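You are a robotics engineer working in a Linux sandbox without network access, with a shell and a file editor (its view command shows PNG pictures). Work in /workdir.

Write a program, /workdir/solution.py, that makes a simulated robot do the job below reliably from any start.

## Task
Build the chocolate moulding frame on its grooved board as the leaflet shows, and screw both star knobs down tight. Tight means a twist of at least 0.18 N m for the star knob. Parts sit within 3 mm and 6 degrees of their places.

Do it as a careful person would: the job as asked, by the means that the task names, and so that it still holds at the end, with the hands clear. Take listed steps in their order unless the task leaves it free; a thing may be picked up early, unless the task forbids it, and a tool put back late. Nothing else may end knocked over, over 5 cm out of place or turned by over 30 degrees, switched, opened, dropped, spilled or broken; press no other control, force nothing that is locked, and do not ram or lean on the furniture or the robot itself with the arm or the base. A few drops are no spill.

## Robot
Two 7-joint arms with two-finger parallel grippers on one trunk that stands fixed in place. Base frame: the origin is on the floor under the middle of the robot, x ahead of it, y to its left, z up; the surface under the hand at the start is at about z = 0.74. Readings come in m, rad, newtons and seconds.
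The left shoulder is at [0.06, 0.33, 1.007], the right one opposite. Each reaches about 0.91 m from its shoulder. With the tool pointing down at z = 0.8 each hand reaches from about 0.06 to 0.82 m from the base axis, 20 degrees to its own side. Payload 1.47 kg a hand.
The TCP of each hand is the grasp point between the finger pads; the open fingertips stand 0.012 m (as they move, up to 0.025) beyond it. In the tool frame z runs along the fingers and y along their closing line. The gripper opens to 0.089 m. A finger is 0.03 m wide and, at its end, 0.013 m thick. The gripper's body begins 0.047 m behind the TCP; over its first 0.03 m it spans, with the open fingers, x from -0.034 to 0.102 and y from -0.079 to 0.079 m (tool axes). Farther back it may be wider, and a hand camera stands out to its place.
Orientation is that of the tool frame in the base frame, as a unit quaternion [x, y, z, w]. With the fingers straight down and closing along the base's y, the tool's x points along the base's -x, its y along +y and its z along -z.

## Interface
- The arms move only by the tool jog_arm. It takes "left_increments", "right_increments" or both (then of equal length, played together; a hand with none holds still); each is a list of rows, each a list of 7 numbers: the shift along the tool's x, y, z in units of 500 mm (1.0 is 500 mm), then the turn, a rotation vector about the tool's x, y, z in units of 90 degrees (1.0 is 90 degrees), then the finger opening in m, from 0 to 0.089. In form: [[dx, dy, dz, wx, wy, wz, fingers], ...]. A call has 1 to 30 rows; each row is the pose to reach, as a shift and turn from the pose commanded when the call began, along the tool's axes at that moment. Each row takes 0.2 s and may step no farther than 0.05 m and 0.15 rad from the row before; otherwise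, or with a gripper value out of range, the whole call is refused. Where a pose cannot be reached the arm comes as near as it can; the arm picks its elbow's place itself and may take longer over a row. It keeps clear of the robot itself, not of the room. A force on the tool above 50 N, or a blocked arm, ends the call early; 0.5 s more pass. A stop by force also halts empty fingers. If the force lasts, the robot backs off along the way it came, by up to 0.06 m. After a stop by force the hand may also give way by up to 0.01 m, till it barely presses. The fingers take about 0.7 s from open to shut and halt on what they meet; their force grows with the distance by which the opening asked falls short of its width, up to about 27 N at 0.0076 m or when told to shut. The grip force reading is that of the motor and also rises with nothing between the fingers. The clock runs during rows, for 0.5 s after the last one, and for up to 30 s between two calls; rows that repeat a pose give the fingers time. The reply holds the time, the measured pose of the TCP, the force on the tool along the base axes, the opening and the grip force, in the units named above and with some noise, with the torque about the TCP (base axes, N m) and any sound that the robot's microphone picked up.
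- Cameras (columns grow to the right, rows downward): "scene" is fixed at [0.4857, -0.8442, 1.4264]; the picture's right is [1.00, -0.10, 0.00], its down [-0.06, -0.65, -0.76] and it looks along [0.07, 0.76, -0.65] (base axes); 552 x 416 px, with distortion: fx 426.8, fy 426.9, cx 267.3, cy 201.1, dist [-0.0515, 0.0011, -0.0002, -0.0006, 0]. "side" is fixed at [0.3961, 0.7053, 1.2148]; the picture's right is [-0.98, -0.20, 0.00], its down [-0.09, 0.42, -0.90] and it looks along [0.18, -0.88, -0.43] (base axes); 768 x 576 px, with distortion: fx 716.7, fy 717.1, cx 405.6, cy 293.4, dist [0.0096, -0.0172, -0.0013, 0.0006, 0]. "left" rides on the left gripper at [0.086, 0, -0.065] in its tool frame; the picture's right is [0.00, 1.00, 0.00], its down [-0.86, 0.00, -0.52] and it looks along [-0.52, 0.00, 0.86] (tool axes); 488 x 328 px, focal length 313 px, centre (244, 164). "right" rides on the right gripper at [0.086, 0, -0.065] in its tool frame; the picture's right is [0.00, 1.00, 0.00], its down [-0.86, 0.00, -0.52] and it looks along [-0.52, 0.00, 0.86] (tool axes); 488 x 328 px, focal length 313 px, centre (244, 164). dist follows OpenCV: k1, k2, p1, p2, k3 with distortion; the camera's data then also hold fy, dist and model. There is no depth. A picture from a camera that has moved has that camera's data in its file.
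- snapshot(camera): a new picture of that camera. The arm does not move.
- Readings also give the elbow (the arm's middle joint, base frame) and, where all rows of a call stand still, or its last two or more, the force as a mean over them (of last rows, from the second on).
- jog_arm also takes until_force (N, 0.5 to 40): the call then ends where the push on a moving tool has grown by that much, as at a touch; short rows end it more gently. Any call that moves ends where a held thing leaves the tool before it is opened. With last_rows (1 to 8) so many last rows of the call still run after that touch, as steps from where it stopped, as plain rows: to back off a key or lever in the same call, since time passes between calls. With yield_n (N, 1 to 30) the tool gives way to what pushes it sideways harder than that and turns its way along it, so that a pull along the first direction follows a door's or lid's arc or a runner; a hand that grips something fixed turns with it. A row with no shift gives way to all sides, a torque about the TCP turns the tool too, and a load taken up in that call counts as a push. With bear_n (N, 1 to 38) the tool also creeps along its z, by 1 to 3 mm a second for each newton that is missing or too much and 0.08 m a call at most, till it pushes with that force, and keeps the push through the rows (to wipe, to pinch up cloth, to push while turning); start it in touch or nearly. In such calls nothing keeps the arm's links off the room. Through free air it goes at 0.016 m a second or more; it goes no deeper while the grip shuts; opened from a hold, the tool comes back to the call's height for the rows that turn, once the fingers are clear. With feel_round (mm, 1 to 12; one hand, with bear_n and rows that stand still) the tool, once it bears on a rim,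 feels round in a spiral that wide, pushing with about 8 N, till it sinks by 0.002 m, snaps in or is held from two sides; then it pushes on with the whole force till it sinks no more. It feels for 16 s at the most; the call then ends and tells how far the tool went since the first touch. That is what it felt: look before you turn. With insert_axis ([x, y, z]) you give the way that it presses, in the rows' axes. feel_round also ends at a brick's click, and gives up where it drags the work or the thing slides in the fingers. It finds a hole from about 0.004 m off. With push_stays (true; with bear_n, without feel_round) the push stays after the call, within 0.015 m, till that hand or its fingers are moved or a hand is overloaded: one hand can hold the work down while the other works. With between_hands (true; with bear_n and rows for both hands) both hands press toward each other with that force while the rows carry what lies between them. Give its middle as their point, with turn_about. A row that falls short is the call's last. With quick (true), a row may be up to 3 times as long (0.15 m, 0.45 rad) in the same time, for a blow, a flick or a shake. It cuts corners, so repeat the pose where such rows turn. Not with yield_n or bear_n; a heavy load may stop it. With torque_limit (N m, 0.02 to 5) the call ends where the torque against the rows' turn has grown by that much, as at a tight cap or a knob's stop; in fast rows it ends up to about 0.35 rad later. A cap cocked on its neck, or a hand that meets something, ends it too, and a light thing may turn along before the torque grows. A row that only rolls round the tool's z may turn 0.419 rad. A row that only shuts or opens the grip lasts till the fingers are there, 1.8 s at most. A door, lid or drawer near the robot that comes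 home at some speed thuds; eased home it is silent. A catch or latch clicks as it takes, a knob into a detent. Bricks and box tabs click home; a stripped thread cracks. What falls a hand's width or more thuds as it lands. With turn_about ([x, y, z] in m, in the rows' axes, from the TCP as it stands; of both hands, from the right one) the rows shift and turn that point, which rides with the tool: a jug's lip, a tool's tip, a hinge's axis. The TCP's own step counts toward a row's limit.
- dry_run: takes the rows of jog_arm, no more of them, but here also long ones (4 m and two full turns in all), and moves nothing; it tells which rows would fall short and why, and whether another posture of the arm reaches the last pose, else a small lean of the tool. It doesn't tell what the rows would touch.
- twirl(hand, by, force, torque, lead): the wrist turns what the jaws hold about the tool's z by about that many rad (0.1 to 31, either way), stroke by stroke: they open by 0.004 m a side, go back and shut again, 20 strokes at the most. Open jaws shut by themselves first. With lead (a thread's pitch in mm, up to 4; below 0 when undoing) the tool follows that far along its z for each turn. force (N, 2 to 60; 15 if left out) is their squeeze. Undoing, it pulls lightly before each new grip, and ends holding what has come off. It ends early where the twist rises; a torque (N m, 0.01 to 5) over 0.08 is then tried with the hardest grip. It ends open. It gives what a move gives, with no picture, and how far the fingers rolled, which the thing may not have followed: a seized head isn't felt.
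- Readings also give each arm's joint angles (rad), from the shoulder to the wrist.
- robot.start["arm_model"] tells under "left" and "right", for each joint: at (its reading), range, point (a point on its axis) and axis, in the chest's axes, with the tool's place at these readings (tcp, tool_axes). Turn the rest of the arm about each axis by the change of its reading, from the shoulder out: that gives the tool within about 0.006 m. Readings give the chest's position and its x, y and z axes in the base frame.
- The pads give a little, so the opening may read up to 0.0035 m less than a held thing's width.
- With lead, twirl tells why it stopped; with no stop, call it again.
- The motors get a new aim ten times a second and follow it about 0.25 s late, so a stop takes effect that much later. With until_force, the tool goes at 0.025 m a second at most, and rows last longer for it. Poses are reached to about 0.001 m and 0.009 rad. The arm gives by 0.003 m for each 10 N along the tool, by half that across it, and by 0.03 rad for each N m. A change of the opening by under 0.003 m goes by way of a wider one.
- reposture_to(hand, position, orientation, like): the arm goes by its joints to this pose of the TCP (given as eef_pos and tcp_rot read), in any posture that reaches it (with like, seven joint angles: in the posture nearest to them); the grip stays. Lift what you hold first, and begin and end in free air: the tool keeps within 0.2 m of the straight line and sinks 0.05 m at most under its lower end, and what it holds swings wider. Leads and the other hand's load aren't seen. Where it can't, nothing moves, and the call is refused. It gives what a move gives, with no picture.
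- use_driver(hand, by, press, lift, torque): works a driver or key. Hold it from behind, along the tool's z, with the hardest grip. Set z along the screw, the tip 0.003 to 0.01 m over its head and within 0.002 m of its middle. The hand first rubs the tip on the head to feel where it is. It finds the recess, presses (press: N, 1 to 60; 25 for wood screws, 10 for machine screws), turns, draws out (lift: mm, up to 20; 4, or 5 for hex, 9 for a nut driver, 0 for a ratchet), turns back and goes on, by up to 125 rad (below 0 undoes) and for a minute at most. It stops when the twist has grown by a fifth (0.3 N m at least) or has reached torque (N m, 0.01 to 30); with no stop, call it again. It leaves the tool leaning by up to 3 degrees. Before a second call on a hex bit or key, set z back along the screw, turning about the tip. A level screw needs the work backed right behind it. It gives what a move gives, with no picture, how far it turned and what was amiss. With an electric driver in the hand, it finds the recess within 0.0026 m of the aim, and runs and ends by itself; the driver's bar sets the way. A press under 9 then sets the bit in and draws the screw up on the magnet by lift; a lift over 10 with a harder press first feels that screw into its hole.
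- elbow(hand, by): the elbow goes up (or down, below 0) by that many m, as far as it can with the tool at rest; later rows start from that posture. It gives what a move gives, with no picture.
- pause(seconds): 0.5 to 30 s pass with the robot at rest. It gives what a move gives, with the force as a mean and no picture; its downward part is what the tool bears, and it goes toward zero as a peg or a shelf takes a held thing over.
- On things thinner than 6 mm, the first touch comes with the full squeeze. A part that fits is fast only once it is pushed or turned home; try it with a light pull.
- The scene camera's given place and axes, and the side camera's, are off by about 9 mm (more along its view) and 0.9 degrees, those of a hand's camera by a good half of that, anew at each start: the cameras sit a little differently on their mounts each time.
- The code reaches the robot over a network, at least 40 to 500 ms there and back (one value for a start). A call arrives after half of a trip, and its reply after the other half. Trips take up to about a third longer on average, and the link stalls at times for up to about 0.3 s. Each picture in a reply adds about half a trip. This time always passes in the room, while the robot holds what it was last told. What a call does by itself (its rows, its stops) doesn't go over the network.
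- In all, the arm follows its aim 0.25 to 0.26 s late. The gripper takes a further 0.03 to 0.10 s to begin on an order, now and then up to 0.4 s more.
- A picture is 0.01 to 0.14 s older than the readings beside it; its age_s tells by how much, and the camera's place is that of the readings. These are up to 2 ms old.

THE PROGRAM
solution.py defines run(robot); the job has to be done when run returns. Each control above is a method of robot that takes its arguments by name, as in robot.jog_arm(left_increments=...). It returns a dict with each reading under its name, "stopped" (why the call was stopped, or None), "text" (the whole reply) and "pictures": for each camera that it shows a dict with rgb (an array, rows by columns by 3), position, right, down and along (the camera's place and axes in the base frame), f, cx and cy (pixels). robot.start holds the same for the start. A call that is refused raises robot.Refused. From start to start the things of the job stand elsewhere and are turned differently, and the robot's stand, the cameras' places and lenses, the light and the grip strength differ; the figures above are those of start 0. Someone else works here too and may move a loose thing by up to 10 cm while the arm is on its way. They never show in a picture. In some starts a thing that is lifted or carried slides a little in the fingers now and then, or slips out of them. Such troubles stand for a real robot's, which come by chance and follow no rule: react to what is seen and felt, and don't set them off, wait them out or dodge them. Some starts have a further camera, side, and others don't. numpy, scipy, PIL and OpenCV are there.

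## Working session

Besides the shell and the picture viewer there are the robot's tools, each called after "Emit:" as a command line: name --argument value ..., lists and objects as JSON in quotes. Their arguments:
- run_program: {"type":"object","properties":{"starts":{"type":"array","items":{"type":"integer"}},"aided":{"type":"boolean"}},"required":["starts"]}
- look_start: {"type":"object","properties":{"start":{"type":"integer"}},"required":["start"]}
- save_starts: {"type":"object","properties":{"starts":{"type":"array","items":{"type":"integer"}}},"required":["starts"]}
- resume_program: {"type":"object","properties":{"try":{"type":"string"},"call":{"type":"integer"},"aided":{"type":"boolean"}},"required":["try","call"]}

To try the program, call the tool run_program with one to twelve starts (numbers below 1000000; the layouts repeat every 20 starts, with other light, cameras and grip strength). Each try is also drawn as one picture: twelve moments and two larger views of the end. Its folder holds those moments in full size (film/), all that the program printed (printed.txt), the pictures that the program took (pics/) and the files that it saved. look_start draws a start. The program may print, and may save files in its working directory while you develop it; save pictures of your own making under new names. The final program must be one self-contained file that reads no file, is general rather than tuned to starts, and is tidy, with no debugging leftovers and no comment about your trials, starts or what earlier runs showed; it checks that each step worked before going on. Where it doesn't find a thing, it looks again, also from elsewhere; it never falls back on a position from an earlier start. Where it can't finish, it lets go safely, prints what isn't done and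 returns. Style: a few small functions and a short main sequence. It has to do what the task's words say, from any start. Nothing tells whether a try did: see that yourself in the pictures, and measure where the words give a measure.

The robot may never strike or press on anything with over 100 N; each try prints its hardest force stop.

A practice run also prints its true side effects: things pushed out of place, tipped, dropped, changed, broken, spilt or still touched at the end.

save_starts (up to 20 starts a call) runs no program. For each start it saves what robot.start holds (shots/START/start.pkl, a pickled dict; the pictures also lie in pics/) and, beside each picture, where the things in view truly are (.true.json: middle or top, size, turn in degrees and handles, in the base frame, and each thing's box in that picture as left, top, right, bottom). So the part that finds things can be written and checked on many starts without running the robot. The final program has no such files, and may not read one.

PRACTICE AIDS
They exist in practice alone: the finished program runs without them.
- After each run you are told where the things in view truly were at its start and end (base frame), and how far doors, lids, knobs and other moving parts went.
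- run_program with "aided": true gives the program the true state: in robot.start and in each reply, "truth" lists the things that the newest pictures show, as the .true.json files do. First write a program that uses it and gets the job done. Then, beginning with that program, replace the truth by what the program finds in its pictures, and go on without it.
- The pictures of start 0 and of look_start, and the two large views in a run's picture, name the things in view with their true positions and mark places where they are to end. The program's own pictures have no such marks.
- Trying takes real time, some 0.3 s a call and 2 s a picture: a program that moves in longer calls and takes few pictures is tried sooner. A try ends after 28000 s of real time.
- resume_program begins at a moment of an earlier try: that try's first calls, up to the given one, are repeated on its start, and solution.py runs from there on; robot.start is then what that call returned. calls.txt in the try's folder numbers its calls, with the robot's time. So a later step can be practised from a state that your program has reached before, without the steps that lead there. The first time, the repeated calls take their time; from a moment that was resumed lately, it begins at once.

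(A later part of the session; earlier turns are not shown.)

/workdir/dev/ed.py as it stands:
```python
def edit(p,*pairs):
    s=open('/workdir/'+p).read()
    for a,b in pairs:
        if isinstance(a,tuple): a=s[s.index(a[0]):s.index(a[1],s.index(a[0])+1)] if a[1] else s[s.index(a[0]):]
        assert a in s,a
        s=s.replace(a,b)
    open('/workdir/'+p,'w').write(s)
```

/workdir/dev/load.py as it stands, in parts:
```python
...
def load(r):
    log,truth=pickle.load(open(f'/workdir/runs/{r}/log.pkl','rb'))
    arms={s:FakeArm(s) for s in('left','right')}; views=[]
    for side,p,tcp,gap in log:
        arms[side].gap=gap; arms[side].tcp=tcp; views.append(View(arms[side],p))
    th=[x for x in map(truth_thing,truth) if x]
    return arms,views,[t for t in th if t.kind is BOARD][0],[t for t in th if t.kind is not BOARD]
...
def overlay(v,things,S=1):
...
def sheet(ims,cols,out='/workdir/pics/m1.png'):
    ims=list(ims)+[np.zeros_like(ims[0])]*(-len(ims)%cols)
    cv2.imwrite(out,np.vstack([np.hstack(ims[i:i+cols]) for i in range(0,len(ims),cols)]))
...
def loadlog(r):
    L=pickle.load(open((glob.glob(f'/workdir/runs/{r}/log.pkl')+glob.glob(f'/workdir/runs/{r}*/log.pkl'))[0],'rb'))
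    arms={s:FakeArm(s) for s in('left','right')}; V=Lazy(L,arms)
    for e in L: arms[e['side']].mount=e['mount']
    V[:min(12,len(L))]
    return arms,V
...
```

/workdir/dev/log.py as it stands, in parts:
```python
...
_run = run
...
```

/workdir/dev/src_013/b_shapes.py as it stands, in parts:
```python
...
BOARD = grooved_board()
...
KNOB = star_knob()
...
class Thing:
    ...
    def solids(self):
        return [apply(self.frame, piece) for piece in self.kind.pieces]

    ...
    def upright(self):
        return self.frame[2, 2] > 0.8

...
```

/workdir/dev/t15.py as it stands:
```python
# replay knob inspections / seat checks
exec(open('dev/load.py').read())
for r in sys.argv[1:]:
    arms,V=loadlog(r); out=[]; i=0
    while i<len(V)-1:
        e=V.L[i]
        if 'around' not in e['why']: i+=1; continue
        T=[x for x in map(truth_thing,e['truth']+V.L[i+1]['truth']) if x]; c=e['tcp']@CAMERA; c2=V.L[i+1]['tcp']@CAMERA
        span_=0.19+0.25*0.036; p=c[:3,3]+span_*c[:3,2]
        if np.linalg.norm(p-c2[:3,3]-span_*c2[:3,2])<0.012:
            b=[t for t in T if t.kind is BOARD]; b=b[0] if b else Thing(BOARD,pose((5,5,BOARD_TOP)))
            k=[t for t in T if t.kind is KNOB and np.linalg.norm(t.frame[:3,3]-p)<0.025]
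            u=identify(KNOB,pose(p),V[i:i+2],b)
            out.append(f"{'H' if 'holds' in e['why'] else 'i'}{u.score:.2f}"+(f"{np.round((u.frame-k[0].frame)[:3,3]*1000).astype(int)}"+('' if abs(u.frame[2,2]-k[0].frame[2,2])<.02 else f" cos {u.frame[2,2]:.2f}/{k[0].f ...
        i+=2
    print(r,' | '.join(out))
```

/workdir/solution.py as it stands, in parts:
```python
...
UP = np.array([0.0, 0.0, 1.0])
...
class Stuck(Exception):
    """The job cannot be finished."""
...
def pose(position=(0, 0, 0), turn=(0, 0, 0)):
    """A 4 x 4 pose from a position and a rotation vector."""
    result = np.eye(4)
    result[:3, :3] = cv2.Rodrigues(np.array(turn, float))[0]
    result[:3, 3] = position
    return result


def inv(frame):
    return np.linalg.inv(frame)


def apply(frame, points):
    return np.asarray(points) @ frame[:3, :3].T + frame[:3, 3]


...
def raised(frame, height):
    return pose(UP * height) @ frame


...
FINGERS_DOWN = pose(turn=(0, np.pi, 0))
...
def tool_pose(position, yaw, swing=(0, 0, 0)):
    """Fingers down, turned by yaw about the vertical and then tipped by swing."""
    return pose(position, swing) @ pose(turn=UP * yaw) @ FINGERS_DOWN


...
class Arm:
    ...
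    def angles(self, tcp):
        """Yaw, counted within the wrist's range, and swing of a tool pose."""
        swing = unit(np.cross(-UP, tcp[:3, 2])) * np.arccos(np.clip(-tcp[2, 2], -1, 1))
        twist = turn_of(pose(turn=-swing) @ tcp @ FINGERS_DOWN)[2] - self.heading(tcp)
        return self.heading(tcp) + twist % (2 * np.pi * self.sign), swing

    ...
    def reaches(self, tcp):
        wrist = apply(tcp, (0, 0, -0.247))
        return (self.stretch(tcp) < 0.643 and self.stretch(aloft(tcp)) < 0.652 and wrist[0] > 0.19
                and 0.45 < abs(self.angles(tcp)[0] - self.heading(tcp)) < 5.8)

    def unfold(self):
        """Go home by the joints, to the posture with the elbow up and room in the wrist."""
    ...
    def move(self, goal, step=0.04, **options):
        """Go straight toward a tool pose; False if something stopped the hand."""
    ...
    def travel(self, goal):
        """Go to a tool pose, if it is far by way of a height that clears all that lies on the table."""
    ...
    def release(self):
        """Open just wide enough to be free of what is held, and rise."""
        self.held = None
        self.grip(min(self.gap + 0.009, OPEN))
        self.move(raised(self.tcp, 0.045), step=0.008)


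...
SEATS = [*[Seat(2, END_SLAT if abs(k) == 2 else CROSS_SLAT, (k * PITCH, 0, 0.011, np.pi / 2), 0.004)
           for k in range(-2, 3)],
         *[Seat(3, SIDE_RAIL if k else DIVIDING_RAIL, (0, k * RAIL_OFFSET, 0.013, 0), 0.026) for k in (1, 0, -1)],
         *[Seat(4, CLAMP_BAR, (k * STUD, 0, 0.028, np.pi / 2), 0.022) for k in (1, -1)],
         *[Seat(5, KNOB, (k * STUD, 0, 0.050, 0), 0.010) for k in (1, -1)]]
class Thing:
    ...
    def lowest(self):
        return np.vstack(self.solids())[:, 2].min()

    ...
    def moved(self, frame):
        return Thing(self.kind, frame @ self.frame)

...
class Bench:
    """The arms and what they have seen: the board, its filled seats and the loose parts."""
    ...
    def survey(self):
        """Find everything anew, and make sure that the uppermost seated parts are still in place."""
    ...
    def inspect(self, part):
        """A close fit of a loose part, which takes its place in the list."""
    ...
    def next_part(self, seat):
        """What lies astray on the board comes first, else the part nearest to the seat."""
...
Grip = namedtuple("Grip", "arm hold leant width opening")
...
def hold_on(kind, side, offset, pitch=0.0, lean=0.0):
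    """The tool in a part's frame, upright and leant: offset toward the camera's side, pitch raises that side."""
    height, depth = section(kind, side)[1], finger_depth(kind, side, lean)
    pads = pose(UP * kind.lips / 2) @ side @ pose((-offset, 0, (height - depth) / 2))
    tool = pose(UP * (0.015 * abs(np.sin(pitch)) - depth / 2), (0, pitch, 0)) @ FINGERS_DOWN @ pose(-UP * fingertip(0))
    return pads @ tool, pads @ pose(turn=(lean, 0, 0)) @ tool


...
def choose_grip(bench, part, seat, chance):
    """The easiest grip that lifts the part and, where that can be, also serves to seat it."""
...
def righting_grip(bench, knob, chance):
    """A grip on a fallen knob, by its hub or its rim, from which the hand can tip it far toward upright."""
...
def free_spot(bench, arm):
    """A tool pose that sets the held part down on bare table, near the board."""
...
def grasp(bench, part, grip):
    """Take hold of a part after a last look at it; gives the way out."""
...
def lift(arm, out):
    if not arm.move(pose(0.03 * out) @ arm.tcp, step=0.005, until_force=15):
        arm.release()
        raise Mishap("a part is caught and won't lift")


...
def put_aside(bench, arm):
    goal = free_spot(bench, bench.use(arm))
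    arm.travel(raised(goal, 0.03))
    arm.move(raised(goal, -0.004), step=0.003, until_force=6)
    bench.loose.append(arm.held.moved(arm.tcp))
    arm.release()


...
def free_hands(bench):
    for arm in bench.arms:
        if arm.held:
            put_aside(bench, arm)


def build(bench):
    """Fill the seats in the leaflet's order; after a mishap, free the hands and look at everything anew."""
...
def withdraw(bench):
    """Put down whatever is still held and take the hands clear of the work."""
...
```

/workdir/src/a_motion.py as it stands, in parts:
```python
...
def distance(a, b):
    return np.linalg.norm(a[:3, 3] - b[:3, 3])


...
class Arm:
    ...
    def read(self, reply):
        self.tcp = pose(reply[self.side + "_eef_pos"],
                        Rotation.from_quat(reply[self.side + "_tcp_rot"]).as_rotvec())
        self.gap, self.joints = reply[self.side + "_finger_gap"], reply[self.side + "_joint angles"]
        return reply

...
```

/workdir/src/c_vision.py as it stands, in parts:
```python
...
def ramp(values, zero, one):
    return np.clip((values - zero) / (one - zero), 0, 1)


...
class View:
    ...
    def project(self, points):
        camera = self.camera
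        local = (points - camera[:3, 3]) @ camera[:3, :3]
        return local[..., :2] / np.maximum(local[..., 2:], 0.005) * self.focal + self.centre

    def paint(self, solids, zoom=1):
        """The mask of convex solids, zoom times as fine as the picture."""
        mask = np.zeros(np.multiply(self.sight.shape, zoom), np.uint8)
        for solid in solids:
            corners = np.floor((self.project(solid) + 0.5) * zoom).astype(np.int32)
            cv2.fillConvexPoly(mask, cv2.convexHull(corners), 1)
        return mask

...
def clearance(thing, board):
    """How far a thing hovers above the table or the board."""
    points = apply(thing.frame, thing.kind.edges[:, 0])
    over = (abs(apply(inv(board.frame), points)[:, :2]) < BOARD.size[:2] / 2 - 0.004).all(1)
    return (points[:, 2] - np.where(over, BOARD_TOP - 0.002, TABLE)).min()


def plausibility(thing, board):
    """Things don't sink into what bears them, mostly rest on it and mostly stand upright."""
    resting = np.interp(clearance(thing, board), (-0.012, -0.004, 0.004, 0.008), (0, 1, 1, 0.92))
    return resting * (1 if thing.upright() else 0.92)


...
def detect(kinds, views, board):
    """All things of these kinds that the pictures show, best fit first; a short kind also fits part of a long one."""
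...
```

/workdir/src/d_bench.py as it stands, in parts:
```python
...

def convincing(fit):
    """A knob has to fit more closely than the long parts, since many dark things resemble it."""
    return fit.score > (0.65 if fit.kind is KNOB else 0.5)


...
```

```bash
cd /workdir; for d in runs/01[2-7]*; do grep -H -B2 "left the tool" $d/moves.txt 2>/dev/null | cut -c1-125; done; grep -B6 "star knob slipped" runs/015_start23/printed.txt | cut -c1-150
```

```text
runs/013_start1/moves.txt-416 r 2 settle/travel/go/move [ 820 -326  796] err 0.7 0.003 tw -4.68 st 0.615 [-0.12, 1.05, 0.17, 
runs/013_start1/moves.txt-417 r 7 grasp/g/close_on/move [ 826 -328  776] err 2.0 0.003 tw -4.68 st 0.622 [-0.12, 1.12, 0.16, 
runs/013_start1/moves.txt:418 r 4 grasp/g/close_on/grip [ 827 -328  779] err 3.0 0.003 tw -4.68 st 0.622 [-0.12, 1.11, 0.16, 
runs/013_start19/moves.txt-411 r 8 build/advance/lift/move [ 750 -435  805] err 1.8 0.000 tw -4.63 st 0.610 [0.18, 1.05, -0.6
runs/013_start19/moves.txt-412 r 3 insert/travel/go/move [ 750 -437  882] err 2.1 0.003 tw -4.63 st 0.621 [0.16, 0.97, -0.64,
runs/013_start19/moves.txt:413 r 12 insert/travel/go/move [ 633 -227  904] err 193.8 0.048 tw -4.90 st 0.519 [0.8, 0.53, -0.7
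runs/015_start1/moves.txt-328 r 4 grasp/g/close_on/grip [ 799 -296  768] err 0.3 0.001 tw -4.77 st 0.635 [0.06, 1.18, -0.03, 
runs/015_start1/moves.txt-329 r 8 build/advance/lift/move [ 796 -296  798] err 0.7 0.002 tw -4.77 st 0.633 [0.06, 1.11, -0.03
runs/015_start1/moves.txt:330 r 4 hand_over/travel/go/move [ 796 -297  881] err 0.9 0.002 tw -4.77 st 0.642 [0.06, 1.07, -0.0
runs/015_start19/moves.txt-283 r 7 grasp/g/close_on/move [ 767 -264  785] err 2.1 0.005 tw -4.81 st 0.632 [-0.13, 1.17, 0.52,
runs/015_start19/moves.txt-284 r 4 grasp/g/close_on/grip [ 767 -264  785] err 0.3 0.003 tw -4.81 st 0.632 [-0.13, 1.17, 0.52,
runs/015_start19/moves.txt:285 r 7 build/advance/lift/move [ 766 -264  814] err 1.1 0.003 tw -4.81 st 0.633 [-0.13, 1.12, 0.5
runs/017_start2/moves.txt-317 r 4 grasp/g/close_on/grip [ 726 -214  784] err 0.3 0.003 tw -4.92 st 0.598 [0.13, 0.92, 0.07, 1
runs/017_start2/moves.txt-318 r 7 build/advance/lift/move [ 725 -214  815] err 1.0 0.000 tw -4.92 st 0.599 [0.13, 0.88, 0.07,
runs/017_start2/moves.txt:319 r 3 use/travel/go/move [ 724 -214  812] err 68.5 0.006 tw -4.92 st 0.599 [0.14, 0.88, 0.06, 1.1
runs/017_start7/moves.txt-407 r 21 put_aside/travel/go/move [ 455 -207  879] err 2.1 0.008 tw -3.44 st 0.177 [-0.21, 0.27, 0.
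runs/017_start7/moves.txt-408 r 3 put_aside/travel/go/move [ 454 -207  800] err 2.0 0.004 tw -3.44 st 0.204 [-0.08, 0.75, 0.6
runs/017_start7/moves.txt:409 r 13 EXPERIMENT/g/put_aside/move [ 457 -205  776] err 10.4 0.004 tw -3.44 st 0.218 [-0.05, 0.86
```

```bash
cd /workdir; export OMP_NUM_THREADS=1 OPENBLAS_NUM_THREADS=1; cat > dev/t17.py <<'E'
# false knob scores in close view pairs
exec(open('dev/load.py').read())
for r in sys.argv[1:]:
    arms,V=loadlog(r); out=[]; i=0
    T=[x for v in V[:12] for x in v.truth]; b=[t for t in T if t.kind is BOARD][0]
    while i<len(V)-1:
        e=V.L[i]
        if 'around' not in e['why']: i+=1; continue
        vs=V[i:i+2]; K=[t for v in vs for t in v.truth if t.kind is KNOB]
        for u in detect([KNOB],vs,b):
            if not any(distance(u.frame,k.frame)<0.02 for k in K) and u.score>0.4:
                out.append(f"{i}:{u.score:.2f} c{u.frame[2,2]:.1f} z{u.frame[2,3]*1000:.0f}")
        i+=2
    print(r,' | '.join(out),flush=True)
E
(timeout 500 python3 dev/t17.py 017_start12 017_start13 017_start2 015_start20 & timeout 500 python3 dev/t17.py 017_start14 017_start15 017_start8 015_start25; wait)
```

```text
017_start14 25:0.52 c0.5 z787 | 34:0.51 c1.0 z752 | 34:0.48 c0.4 z766 | 34:0.45 c0.4 z768 | 34:0.42 c0.6 z755 | 41:0.44 c0.4 z768 | 55:0.60 c0.4 z782 | 55:0.56 c0.4 z778 | 74:0.57 c1.0 z754 | 76:0.50 c0.4 z785
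017_start12 20:0.48 c0.4 z760 | 20:0.44 c0.4 z757 | 27:0.55 c-1.0 z753 | 27:0.50 c0.4 z782 | 27:0.44 c0.4 z757 | 34:0.41 c0.2 z758 | 59:0.51 c0.4 z760 | 59:0.40 c0.4 z757 | 64:0.50 c0.4 z755 | 80:0.59 c1.0 z754 | 80:0.54 c1.0 z787 | 85:0.47 c0.4 z790 | 111:0.48 c1.0 z786 | 120:0.64 c1.0 z776 | 127:0.50 c1.0 z757 | 134:0.40 c1.0 z778
017_start15 20:0.48 c0.4 z757 | 20:0.42 c0.2 z776 | 25:0.60 c1.0 z787 | 25:0.59 c1.0 z810 | 34:0.44 c0.3 z756 | 34:0.42 c0.3 z758 | 41:0.67 c0.4 z769 | 55:0.58 c1.0 z782 | 62:0.54 c1.0 z769 | 62:0.54 c0.4 z763 | 69:0.55 c1.0 z787 | 74:0.52 c1.0 z804 | 74:0.51 c1.0 z783 | 81:0.52 c1.0 z804 | 81:0.42 c0.4 z789 | 83:0.40 c-1.0 z775 | 88:0.83 c1.0 z773 | 88:0.41 c0.4 z805
017_start13 20:0.45 c0.4 z757 | 34:0.59 c1.0 z755 | 34:0.49 c1.0 z788 | 39:0.56 c1.0 z768 | 39:0.49 c1.0 z758 | 41:0.51 c1.0 z765 | 46:0.51 c0.4 z783 | 46:0.41 c0.4 z796 | 62:0.46 c0.4 z759 | 67:0.59 c1.0 z783 | 67:0.59 c1.0 z808 | 69:0.45 c0.4 z777 | 74:0.59 c1.0 z785 | 76:0.48 c1.0 z754 | 76:0.42 c0.4 z789 | 83:0.59 c1.0 z753 | 111:0.45 c0.4 z787 | 123:0.43 c0.4 z794
017_start8 27:0.42 c0.6 z757 | 39:0.50 c0.4 z752 | 46:0.53 c1.0 z758 | 55:0.44 c0.3 z810 | 55:0.41 c1.0 z758 | 62:0.70 c0.4 z774 | 62:0.53 c1.0 z754 | 62:0.46 c0.4 z773 | 62:0.46 c0.4 z807 | 62:0.45 c0.4 z763 | 69:0.52 c0.4 z803 | 74:0.58 c1.0 z754 | 74:0.58 c1.0 z753 | 74:0.56 c1.0 z786 | 74:0.45 c-1.0 z776 | 76:0.48 c0.5 z793 | 108:0.43 c0.4 z755
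015_start25 40:0.59 c1.0 z753 | 40:0.51 c0.4 z776 | 40:0.43 c0.4 z818 | 42:0.57 c-1.0 z753 | 42:0.50 c0.5 z780 | 47:0.51 c0.4 z786 | 49:0.46 c0.3 z757 | 49:0.45 c0.4 z758 | 54:0.56 c0.4 z752 | 56:0.47 c0.3 z765 | 56:0.42 c0.4 z769 | 70:0.59 c1.0 z755 | 89:0.42 c1.0 z775 | 89:0.40 c0.4 z781 | 103:0.55 c0.4 z757 | 103:0.45 c0.4 z758 | 103:0.43 c0.5 z783 | 103:0.43 c0.4 z781
017_start2 20:0.56 c1.0 z752 | 20:0.47 c0.4 z753 | 20:0.45 c0.4 z757 | 20:0.45 c0.4 z807 | 25:0.54 c1.0 z784 | 27:0.52 c1.0 z785 | 27:0.42 c0.4 z761 | 32:0.61 c0.5 z751 | 32:0.57 c0.6 z759 | 34:0.51 c0.4 z809 | 48:0.50 c0.4 z757 | 63:0.56 c0.4 z788 | 78:0.54 c1.0 z809 | 83:0.51 c1.0 z777 | 85:0.63 c1.0 z777 | 90:0.58 c1.0 z786 | 109:0.58 c1.0 z786 | 130:0.55 c0.5 z795 | 150:0.52 c1.0 z752 | 153:0.41 c-1.0 z775
015_start20 20:0.54 c0.4 z756 | 20:0.49 c0.4 z761 | 25:0.60 c1.0 z787 | 32:0.60 c1.0 z781 | 32:0.52 c0.4 z806 | 34:0.53 c0.4 z789 | 34:0.52 c1.0 z754 | 34:0.52 c1.0 z755 | 34:0.47 c0.3 z751 | 39:0.44 c1.0 z754 | 41:0.52 c0.2 z770 | 55:0.57 c-1.0 z782 | 55:0.53 c0.4 z802 | 55:0.43 c0.4 z809 | 55:0.40 c0.4 z760 | 60:0.64 c0.4 z777 | 60:0.53 c1.0 z807 | 62:0.55 c1.0 z806 | 74:0.45 c-1.0 z768 | 74:0.42 c-1.0 z774 | 83:0.56 c1.0 z765 | 83:0.52 c1.0 z755 | 88:0.50 c-1.0 z805 | 88:0.48 c0.4 z800 | 90:0.53 c1.0 z784 | 95:0.59 c1.0 z755 | 95:0.56 c1.0 z787 | 95:0.53 c-1.0 z777 | 102:0.52 c1.0 z776 | 102:0.40 c0.4 z793
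```

```bash
cd /workdir; export OMP_NUM_THREADS=1 OPENBLAS_NUM_THREADS=1; cat > dev/t18.py <<'E'
exec(open('dev/load.py').read())
def blob(u,vs):
    a=[]
    for v in vs:
        m=v.paint(u.solids()); band=cv2.dilate(m,np.ones((15,15)))-cv2.dilate(m,np.ones((5,5)))
        k=v.colours['black']; a.append([((k*x*v.sight).sum(),(x*v.sight).sum()) for x in (m,band)])
    a=np.sum(a,0); return a[:,0]/(a[:,1]+1)
ims=[]
for r,I in (('017_start15',(25,41,55,88)),('017_start8',(62,74)),('015_start20',(60,95)),('017_start2',(32,85,153))):
    arms,V=loadlog(r); T=[x for v in V[:12] for x in v.truth]; b=[t for t in T if t.kind is BOARD][0]
    for i in I:
        vs=V[i:i+2]; K=[t for v in vs for t in v.truth if t.kind is KNOB]
        for u in detect([KNOB],vs,b)[:2]:
            if u.score<0.55: continue
            true=any(distance(u.frame,k.frame)<0.02 for k in K)
            print(r,i,true,round(u.score,2),blob(u,vs))
            for v in vs:
                S=2; q=v.project(u.frame[:3,3]).astype(int); im=np.pad(overlay(v,[u],S),((400,400),(400,400),(0,0)))
                c=np.clip(q*S+400,100,[im.shape[1]-100,im.shape[0]-100]); ims.append(cv2.resize(im[c[1]-100:c[1]+100,c[0]-100:c[0]+100],(150,150)))
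sheet(ims,10)
E
python3 dev/t18.py
```

```text
017_start15 25 True 0.65 [0.78 0.  ]
017_start15 25 False 0.6 [0.74 0.  ]
017_start15 41 False 0.67 [0.35 0.13]
017_start15 55 True 0.85 [0.79 0.  ]
017_start15 55 False 0.58 [0.39 0.06]
017_start15 88 False 0.83 [0.71 0.  ]
017_start15 88 True 0.82 [0.84 0.  ]
017_start8 62 True 0.91 [0.79 0.  ]
017_start8 62 True 0.86 [0.76 0.  ]
017_start8 74 True 0.92 [0.81 0.  ]
017_start8 74 False 0.58 [0.98 0.05]
015_start20 60 True 0.77 [0.81 0.  ]
015_start20 60 False 0.64 [0.78 0.  ]
015_start20 95 True 0.83 [0.89 0.1 ]
015_start20 95 False 0.59 [0.35 0.03]
017_start2 32 False 0.61 [0.42 0.04]
017_start2 85 True 0.66 [0.76 0.  ]
017_start2 85 False 0.63 [0.45 0.  ]
017_start2 153 True 0.57 [0.74 0.  ]
```

View /workdir/pics/m1.png

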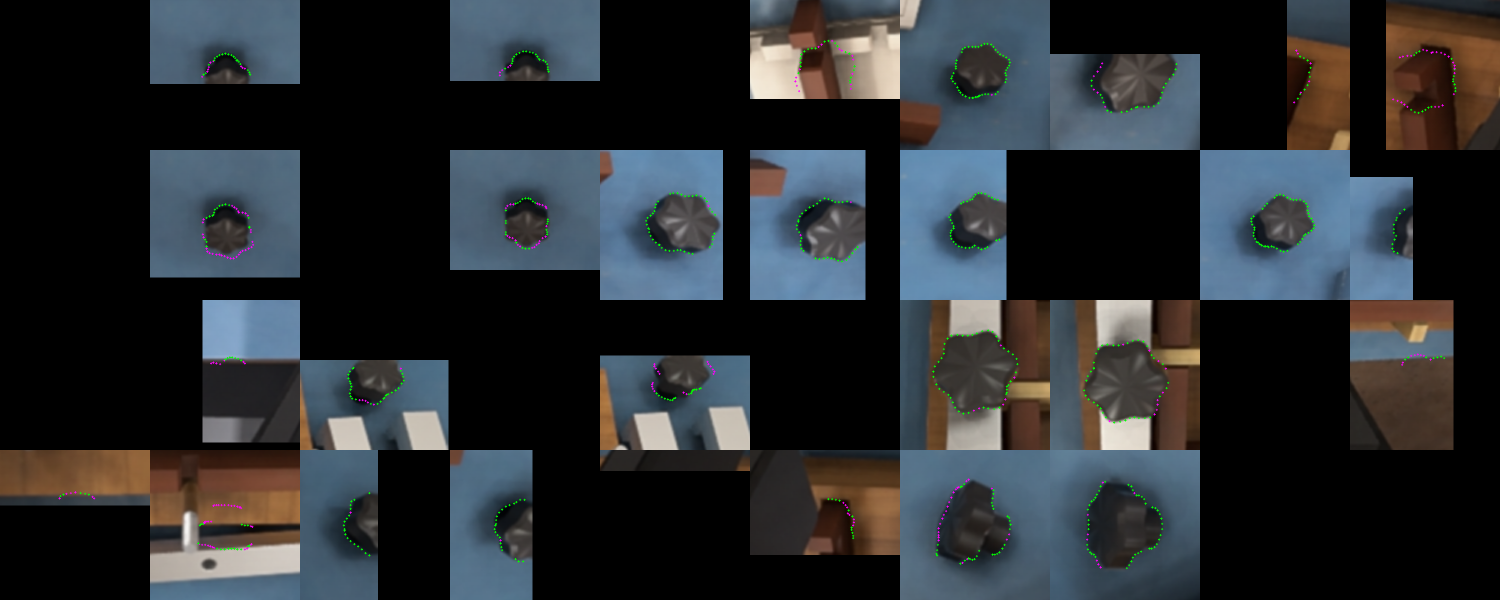

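```bash
cd /workdir; export OMP_NUM_THREADS=1 OPENBLAS_NUM_THREADS=1; cp -r src dev/src_017; python3 - <<'E'
exec(open('dev/ed.py').read())
edit('src/c_vision.py',
('''def plausibility(thing, board):
    """Things don't sink into what bears them, mostly rest on it and mostly stand upright."""
    resting = np.interp(clearance(thing, board), (-0.012, -0.004, 0.004, 0.008), (0, 1, 1, 0.92))
    return resting * (1 if thing.upright() else 0.92)
''','''def blackness(thing, views):
    """The share of a thing's silhouette that the pictures show black."""
    masks = [view.paint(thing.solids()) * view.sight for view in views]
    black = sum((mask * view.colours["black"]).sum() for mask, view in zip(masks, views))
    return black / (sum(mask.sum() for mask in masks) + 1)


def plausibility(thing, board, views):
    """Things don't sink into what bears them, mostly rest on it and mostly stand upright; knobs are black."""
    resting = np.interp(clearance(thing, board), (-0.012, -0.004, 0.004, 0.008), (0, 1, 1, 0.92))
    colour = ramp(blackness(thing, views), 0.3, 0.6) if thing.kind is KNOB else 1
    return resting * colour * (1 if thing.upright() else 0.92)
'''),
('plausibility(thing, board)\n        things','plausibility(thing, board, views)\n        things'))
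edit('src/d_bench.py',
('''def convincing(fit):
    """A knob has to fit more closely than the long parts, since many dark things resemble it."""
    return fit.score > (0.65 if fit.kind is KNOB else 0.5)
''','''def convincing(fit):
    return fit.score > 0.5
'''))
E
cat > dev/t19.py <<'E'
exec(open('dev/load.py').read())
for r in sys.argv[1:]:
    arms,V=loadlog(r); s=[]; c=[]
    for i,e in enumerate(V.L):
        if not ('sweep' in e['why'] or 'around' in e['why']) or not any(t['name']=='star knob' for t in e['truth']): continue
        v=V[i]
        for k in v.truth:
            if k.kind is KNOB and k.upright():
                q=v.project(k.frame[:3,3])
                if 40<q[0]<448 and 40<q[1]<230 and ('sweep' in e['why'] or abs(q-v.centre).max()<30): (s if 'sweep' in e['why'] else c).append(blackness(k,[v]))
    print(r,'sweep',np.percentile(s,[0,50,100]) if s else '', 'close',np.sort(c)[:4],flush=True)
E
(python3 dev/t19.py 017_start{12,13,14,15,2,7,8,11} 013_start{1,10,17} & python3 dev/t19.py 015_start{1,19,20,23,25,37} 013_start{19,3,9} 012_start{0,5}; wait)
```

```text
017_start12 sweep [0.73 0.82 0.87] close [0.81 0.87 0.87 0.89]
015_start1 sweep [0.56 0.75 0.79] close [0.82 0.83 0.83 0.85]
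017_start13 sweep [0.67 0.76 0.86] close [0.78 0.83 0.84 0.85]
015_start19 sweep [0.61 0.74 0.81] close [0.78 0.84 0.84 0.85]
017_start14 sweep [0.7  0.78 0.83] close [0.84 0.84 0.86 0.87]
015_start20 sweep [0.66 0.77 0.81] close [0.84 0.84 0.85 0.86]
017_start15 sweep [0.76 0.78 0.81] close [0.72 0.81 0.86 0.87]
017_start2 sweep [0.69 0.75 0.84] close [0.85 0.86]
015_start23 sweep [0.3  0.85 0.94] close [0.83 0.83 0.84 0.86]
017_start7 sweep [0.77 0.8  0.83] close [0.86 0.86]
015_start25 sweep [0.56 0.63 0.79] close [0.8  0.83 0.83 0.87]
017_start8 sweep [0.72 0.75 0.79] close [0.78 0.82]
015_start37 sweep [0.69 0.75 0.81] close [0.83 0.85 0.86 0.87]
017_start11 sweep [0.72 0.75 0.85] close [0.76 0.85]
013_start1 sweep [0.54 0.75 0.82] close []
013_start19 sweep [0.6  0.78 0.89] close [0.7  0.74 0.8  0.84]
013_start10 sweep [0.56 0.71 0.81] close [0.81 0.82 0.83 0.83]
013_start3 sweep [0.54 0.81 0.94] close [0.73 0.83 0.84 0.84]
013_start17 sweep [0.25 0.84 0.89] close [0.68 0.72 0.72 0.73]
013_start9 sweep [0.57 0.68 0.7 ] close [0.82 0.82 0.85 0.87]
012_start0 sweep [0.64 0.78 0.85] close [0.74 0.83 0.84 0.84]
012_start5 sweep [0.63 0.76 0.84] close [0.85 0.85 0.86 0.86]
```

```bash
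cd /workdir; cat /tmp/modes.py; ls shots; export OMP_NUM_THREADS=1 OPENBLAS_NUM_THREADS=1; python3 - <<'E'
import json,glob
for s in range(20):
    f=glob.glob(f'shots/{s}/pics/*scene*.true.json') or glob.glob(f'shots/{s}/*scene*.true.json')
    t=json.load(open(f[0])); t=t if isinstance(t,list) else t.get('things',t)
    print(s,[(x['centre'][:2]) for x in t if x['name'] in('grooved board','star knob')])
E
python3 dev/t15.py 017_start2 017_start11 017_start12 017_start15
```

```text
MODES = [([0.474, -0.123], 'flip'), ([0.466, 0.035], 'flip'), ([0.367, 0.028], 'cell'), ([0.487, -0.072], 'flipcell')]
0
1
10
11
12
13
14
15
16
17
18
19
2
3
4
5
6
7
8
9
0 [[0.543, -0.149], [0.637, -0.372], [0.517, -0.466]]
1 [[0.543, -0.17], [0.762, -0.413], [0.435, -0.414]]
2 [[0.474, -0.123], [0.673, -0.337], [0.631, -0.398]]
3 [[0.497, -0.054], [0.458, -0.351], [0.632, -0.368]]
4 [[0.334, -0.043], [0.473, -0.266], [0.65, -0.295]]
5 [[0.585, -0.091], [0.748, -0.387], [0.782, -0.285]]
6 [[0.48, -0.1], [0.697, -0.336], [0.625, -0.347]]
7 [[0.466, 0.035], [0.556, -0.263], [0.775, -0.266]]
8 [[0.367, 0.028], [0.54, -0.17], [0.635, -0.22]]
9 [[0.521, -0.027], [0.626, -0.409], [0.72, -0.387]]
10 [[0.518, 0.009], [0.673, -0.171], [0.712, -0.32]]
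11 [[0.487, -0.072], [0.722, -0.349], [0.548, -0.465]]
12 [[0.537, -0.08], [0.525, -0.282], [0.452, -0.278]]
13 [[0.494, -0.072], [0.66, -0.292], [0.754, -0.302]]
14 [[0.486, -0.027], [0.595, -0.407], [0.527, -0.338]]
15 [[0.47, -0.02], [0.765, -0.209], [0.485, -0.333]]
16 [[0.461, -0.119], [0.732, -0.338], [0.406, -0.422]]
17 [[0.564, -0.168], [0.708, -0.345], [0.553, -0.541]]
18 [[0.485, -0.129], [0.677, -0.433], [0.469, -0.43]]
19 [[0.539, -0.192], [0.546, -0.528], [0.752, -0.436]]
017_start2 i0.00 FALSE | i0.93[0 0 0] | i0.57[0 0 0] cos 0.40/0.44
017_start11 i0.00 FALSE | i0.84[0 0 0] | i0.61[ 0  1 -1] cos 0.39/0.45
017_start12 i0.88[1 0 0] | H0.72[ 0  0 -1] | i0.86[0 0 0] | H0.79[ 0  0 -1]
017_start15 i0.95[-1  0 -1] | H0.76[ 0  0 -2] | i0.95[0 0 0] | H0.75[0 1 0]
```

```bash
cd /workdir; cat > dev/exp7.py <<'E'
ALWAYS = 1
MODES = [([0.474, -0.123], 'flip'), ([0.497, -0.054], 'flip'), ([0.48, -0.1], 'drop'), ([0.486, -0.027], 'drop'), ([0.466, 0.035], 'cell'), ([0.487, -0.072], 'flipcell')]
def EXPERIMENT(robot):
    """topple knobs on purpose and let the program recover"""
    c = [t for t in robot.start['truth'] if t['name'] == 'grooved board'][0]['centre']
    mode = next((m for k, m in MODES if np.hypot(c[0]-k[0], c[1]-k[1]) < 0.002), None)
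    if mode is None: return _run(robot)
    bench = Bench(robot); G = globals(); _resting = resting; rnd = np.random.default_rng(1)
    for arm in bench.arms: arm.unfold()
    knobs = SEATS[10:]; seat = knobs[0]
    if 'cell' in mode: del SEATS[10:]; build(bench); SEATS.extend(knobs)
    else: del SEATS[:10]
    def state(s): print(s, mode, [(t['centre'], t['tilt']) for t in robot.snapshot(camera='scene')['truth'] if t['name'] == 'star knob'])
    def retry(f, fresh=True):
        for k in range(5):
            try:
                if fresh or k: free_hands(bench); bench.survey()
                return f(k)
            except Mishap as why: print(why, '; looking again')
        raise Stuck('retry')
    def drop_in_cell(arm):
        level = resting(arm); part = arm.held.moved(level)
        place = apply(bench.board.frame, (0.027, 0.034, 0.03))
        level = pose(place-part.frame[:3, 3]*(1, 1, 0)-UP*part.lowest())@level
        tcp = next(t for t in (pose(place, UP*a)@pose(-place)@level for a in np.arange(0, 6.3, 0.4)) if arm.reaches(t))
        arm.travel(raised(tcp, 0.03)); arm.move(raised(tcp, 0.012), step=0.003, until_force=6); arm.release()
    def take(k):
        part = bench.next_part(seat); grip = choose_grip(bench, part, seat, lambda: 0); lift(grip.arm, grasp(bench, part, grip)); return grip.arm
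    def drop(k):
        arm = take(k); goal = free_spot(bench, arm); arm.travel(raised(goal, 0.1) @ pose(turn=(0, rnd.uniform(0.2, 0.6), 0))); arm.held = None; arm.grip(0.06)
    def topple(k):
        G['resting'] = lambda arm: tool_pose((0, 0, 0), arm.angles(arm.tcp)[0]) @ pose(turn=(0, 0.98, 0))
        try:
            arm = bench.arms[1]
            if all(t.upright() for t in bench.loose):
                part = bench.next_part(seat)
                hold = next(h for h in (hold_on(KNOB, t, 0, -0.3)[0] for t in KNOB.turns) if arm.reaches(part.frame@h))
                lift(arm, grasp(bench, part, Grip(arm, hold, hold, 0.031, 0.046))); put_aside(bench, arm)
            part = bench.inspect(min(bench.loose, key=lambda t: t.frame[2, 2])); axis = part.frame[:3, 2]; print('axis', axis*10)
            tcp = pose(apply(part.frame, UP*0.005), UP*np.arctan2(axis[1], axis[0])) @ pose(turn=(0, -0.4, 0)) @ FINGERS_DOWN @ pose(-UP*0.021)
            arm = next((a for a in bench.arms[::-1] if a.reaches(tcp)), arm); hold = inv(part.frame)@tcp
            lift(arm, grasp(bench, part, Grip(arm, hold, hold, 0.034, 0.05)))
            if mode == 'flipcell': drop_in_cell(arm)
            else: put_aside(bench, arm)
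        finally: G['resting'] = _resting
    def right(k):
        for _ in range(5):
            fallen = [t for t in bench.loose if not t.upright()]
            if not fallen: return
            part = bench.inspect(fallen[0])
            if part.upright(): continue
            grip = righting_grip(bench, part, lambda: 0.3*k*rnd.random()); lift(grip.arm, grasp(bench, part, grip)); put_aside(bench, grip.arm)
            state('  now'); bench.inspect(bench.loose[-1])
    try:
        if 'cell' in mode:
            retry(topple if mode == 'flipcell' else lambda k: drop_in_cell(take(k))); state('SABOTAGED'); build(bench); print('built')
        else:
            for n in range(4 if mode == 'drop' else 2):
                retry(drop if mode == 'drop' else topple, n == 0); state('SABOTAGED'); retry(right); state('RIGHTED')
    except (Mishap, Stuck) as why: print('Stopped', why)
    withdraw(bench)
E
cat src/*.py dev/log.py dev/exp7.py > solution.py; python3 -c "import ast;ast.parse(open('solution.py').read())"
```

```text
(no output)
```

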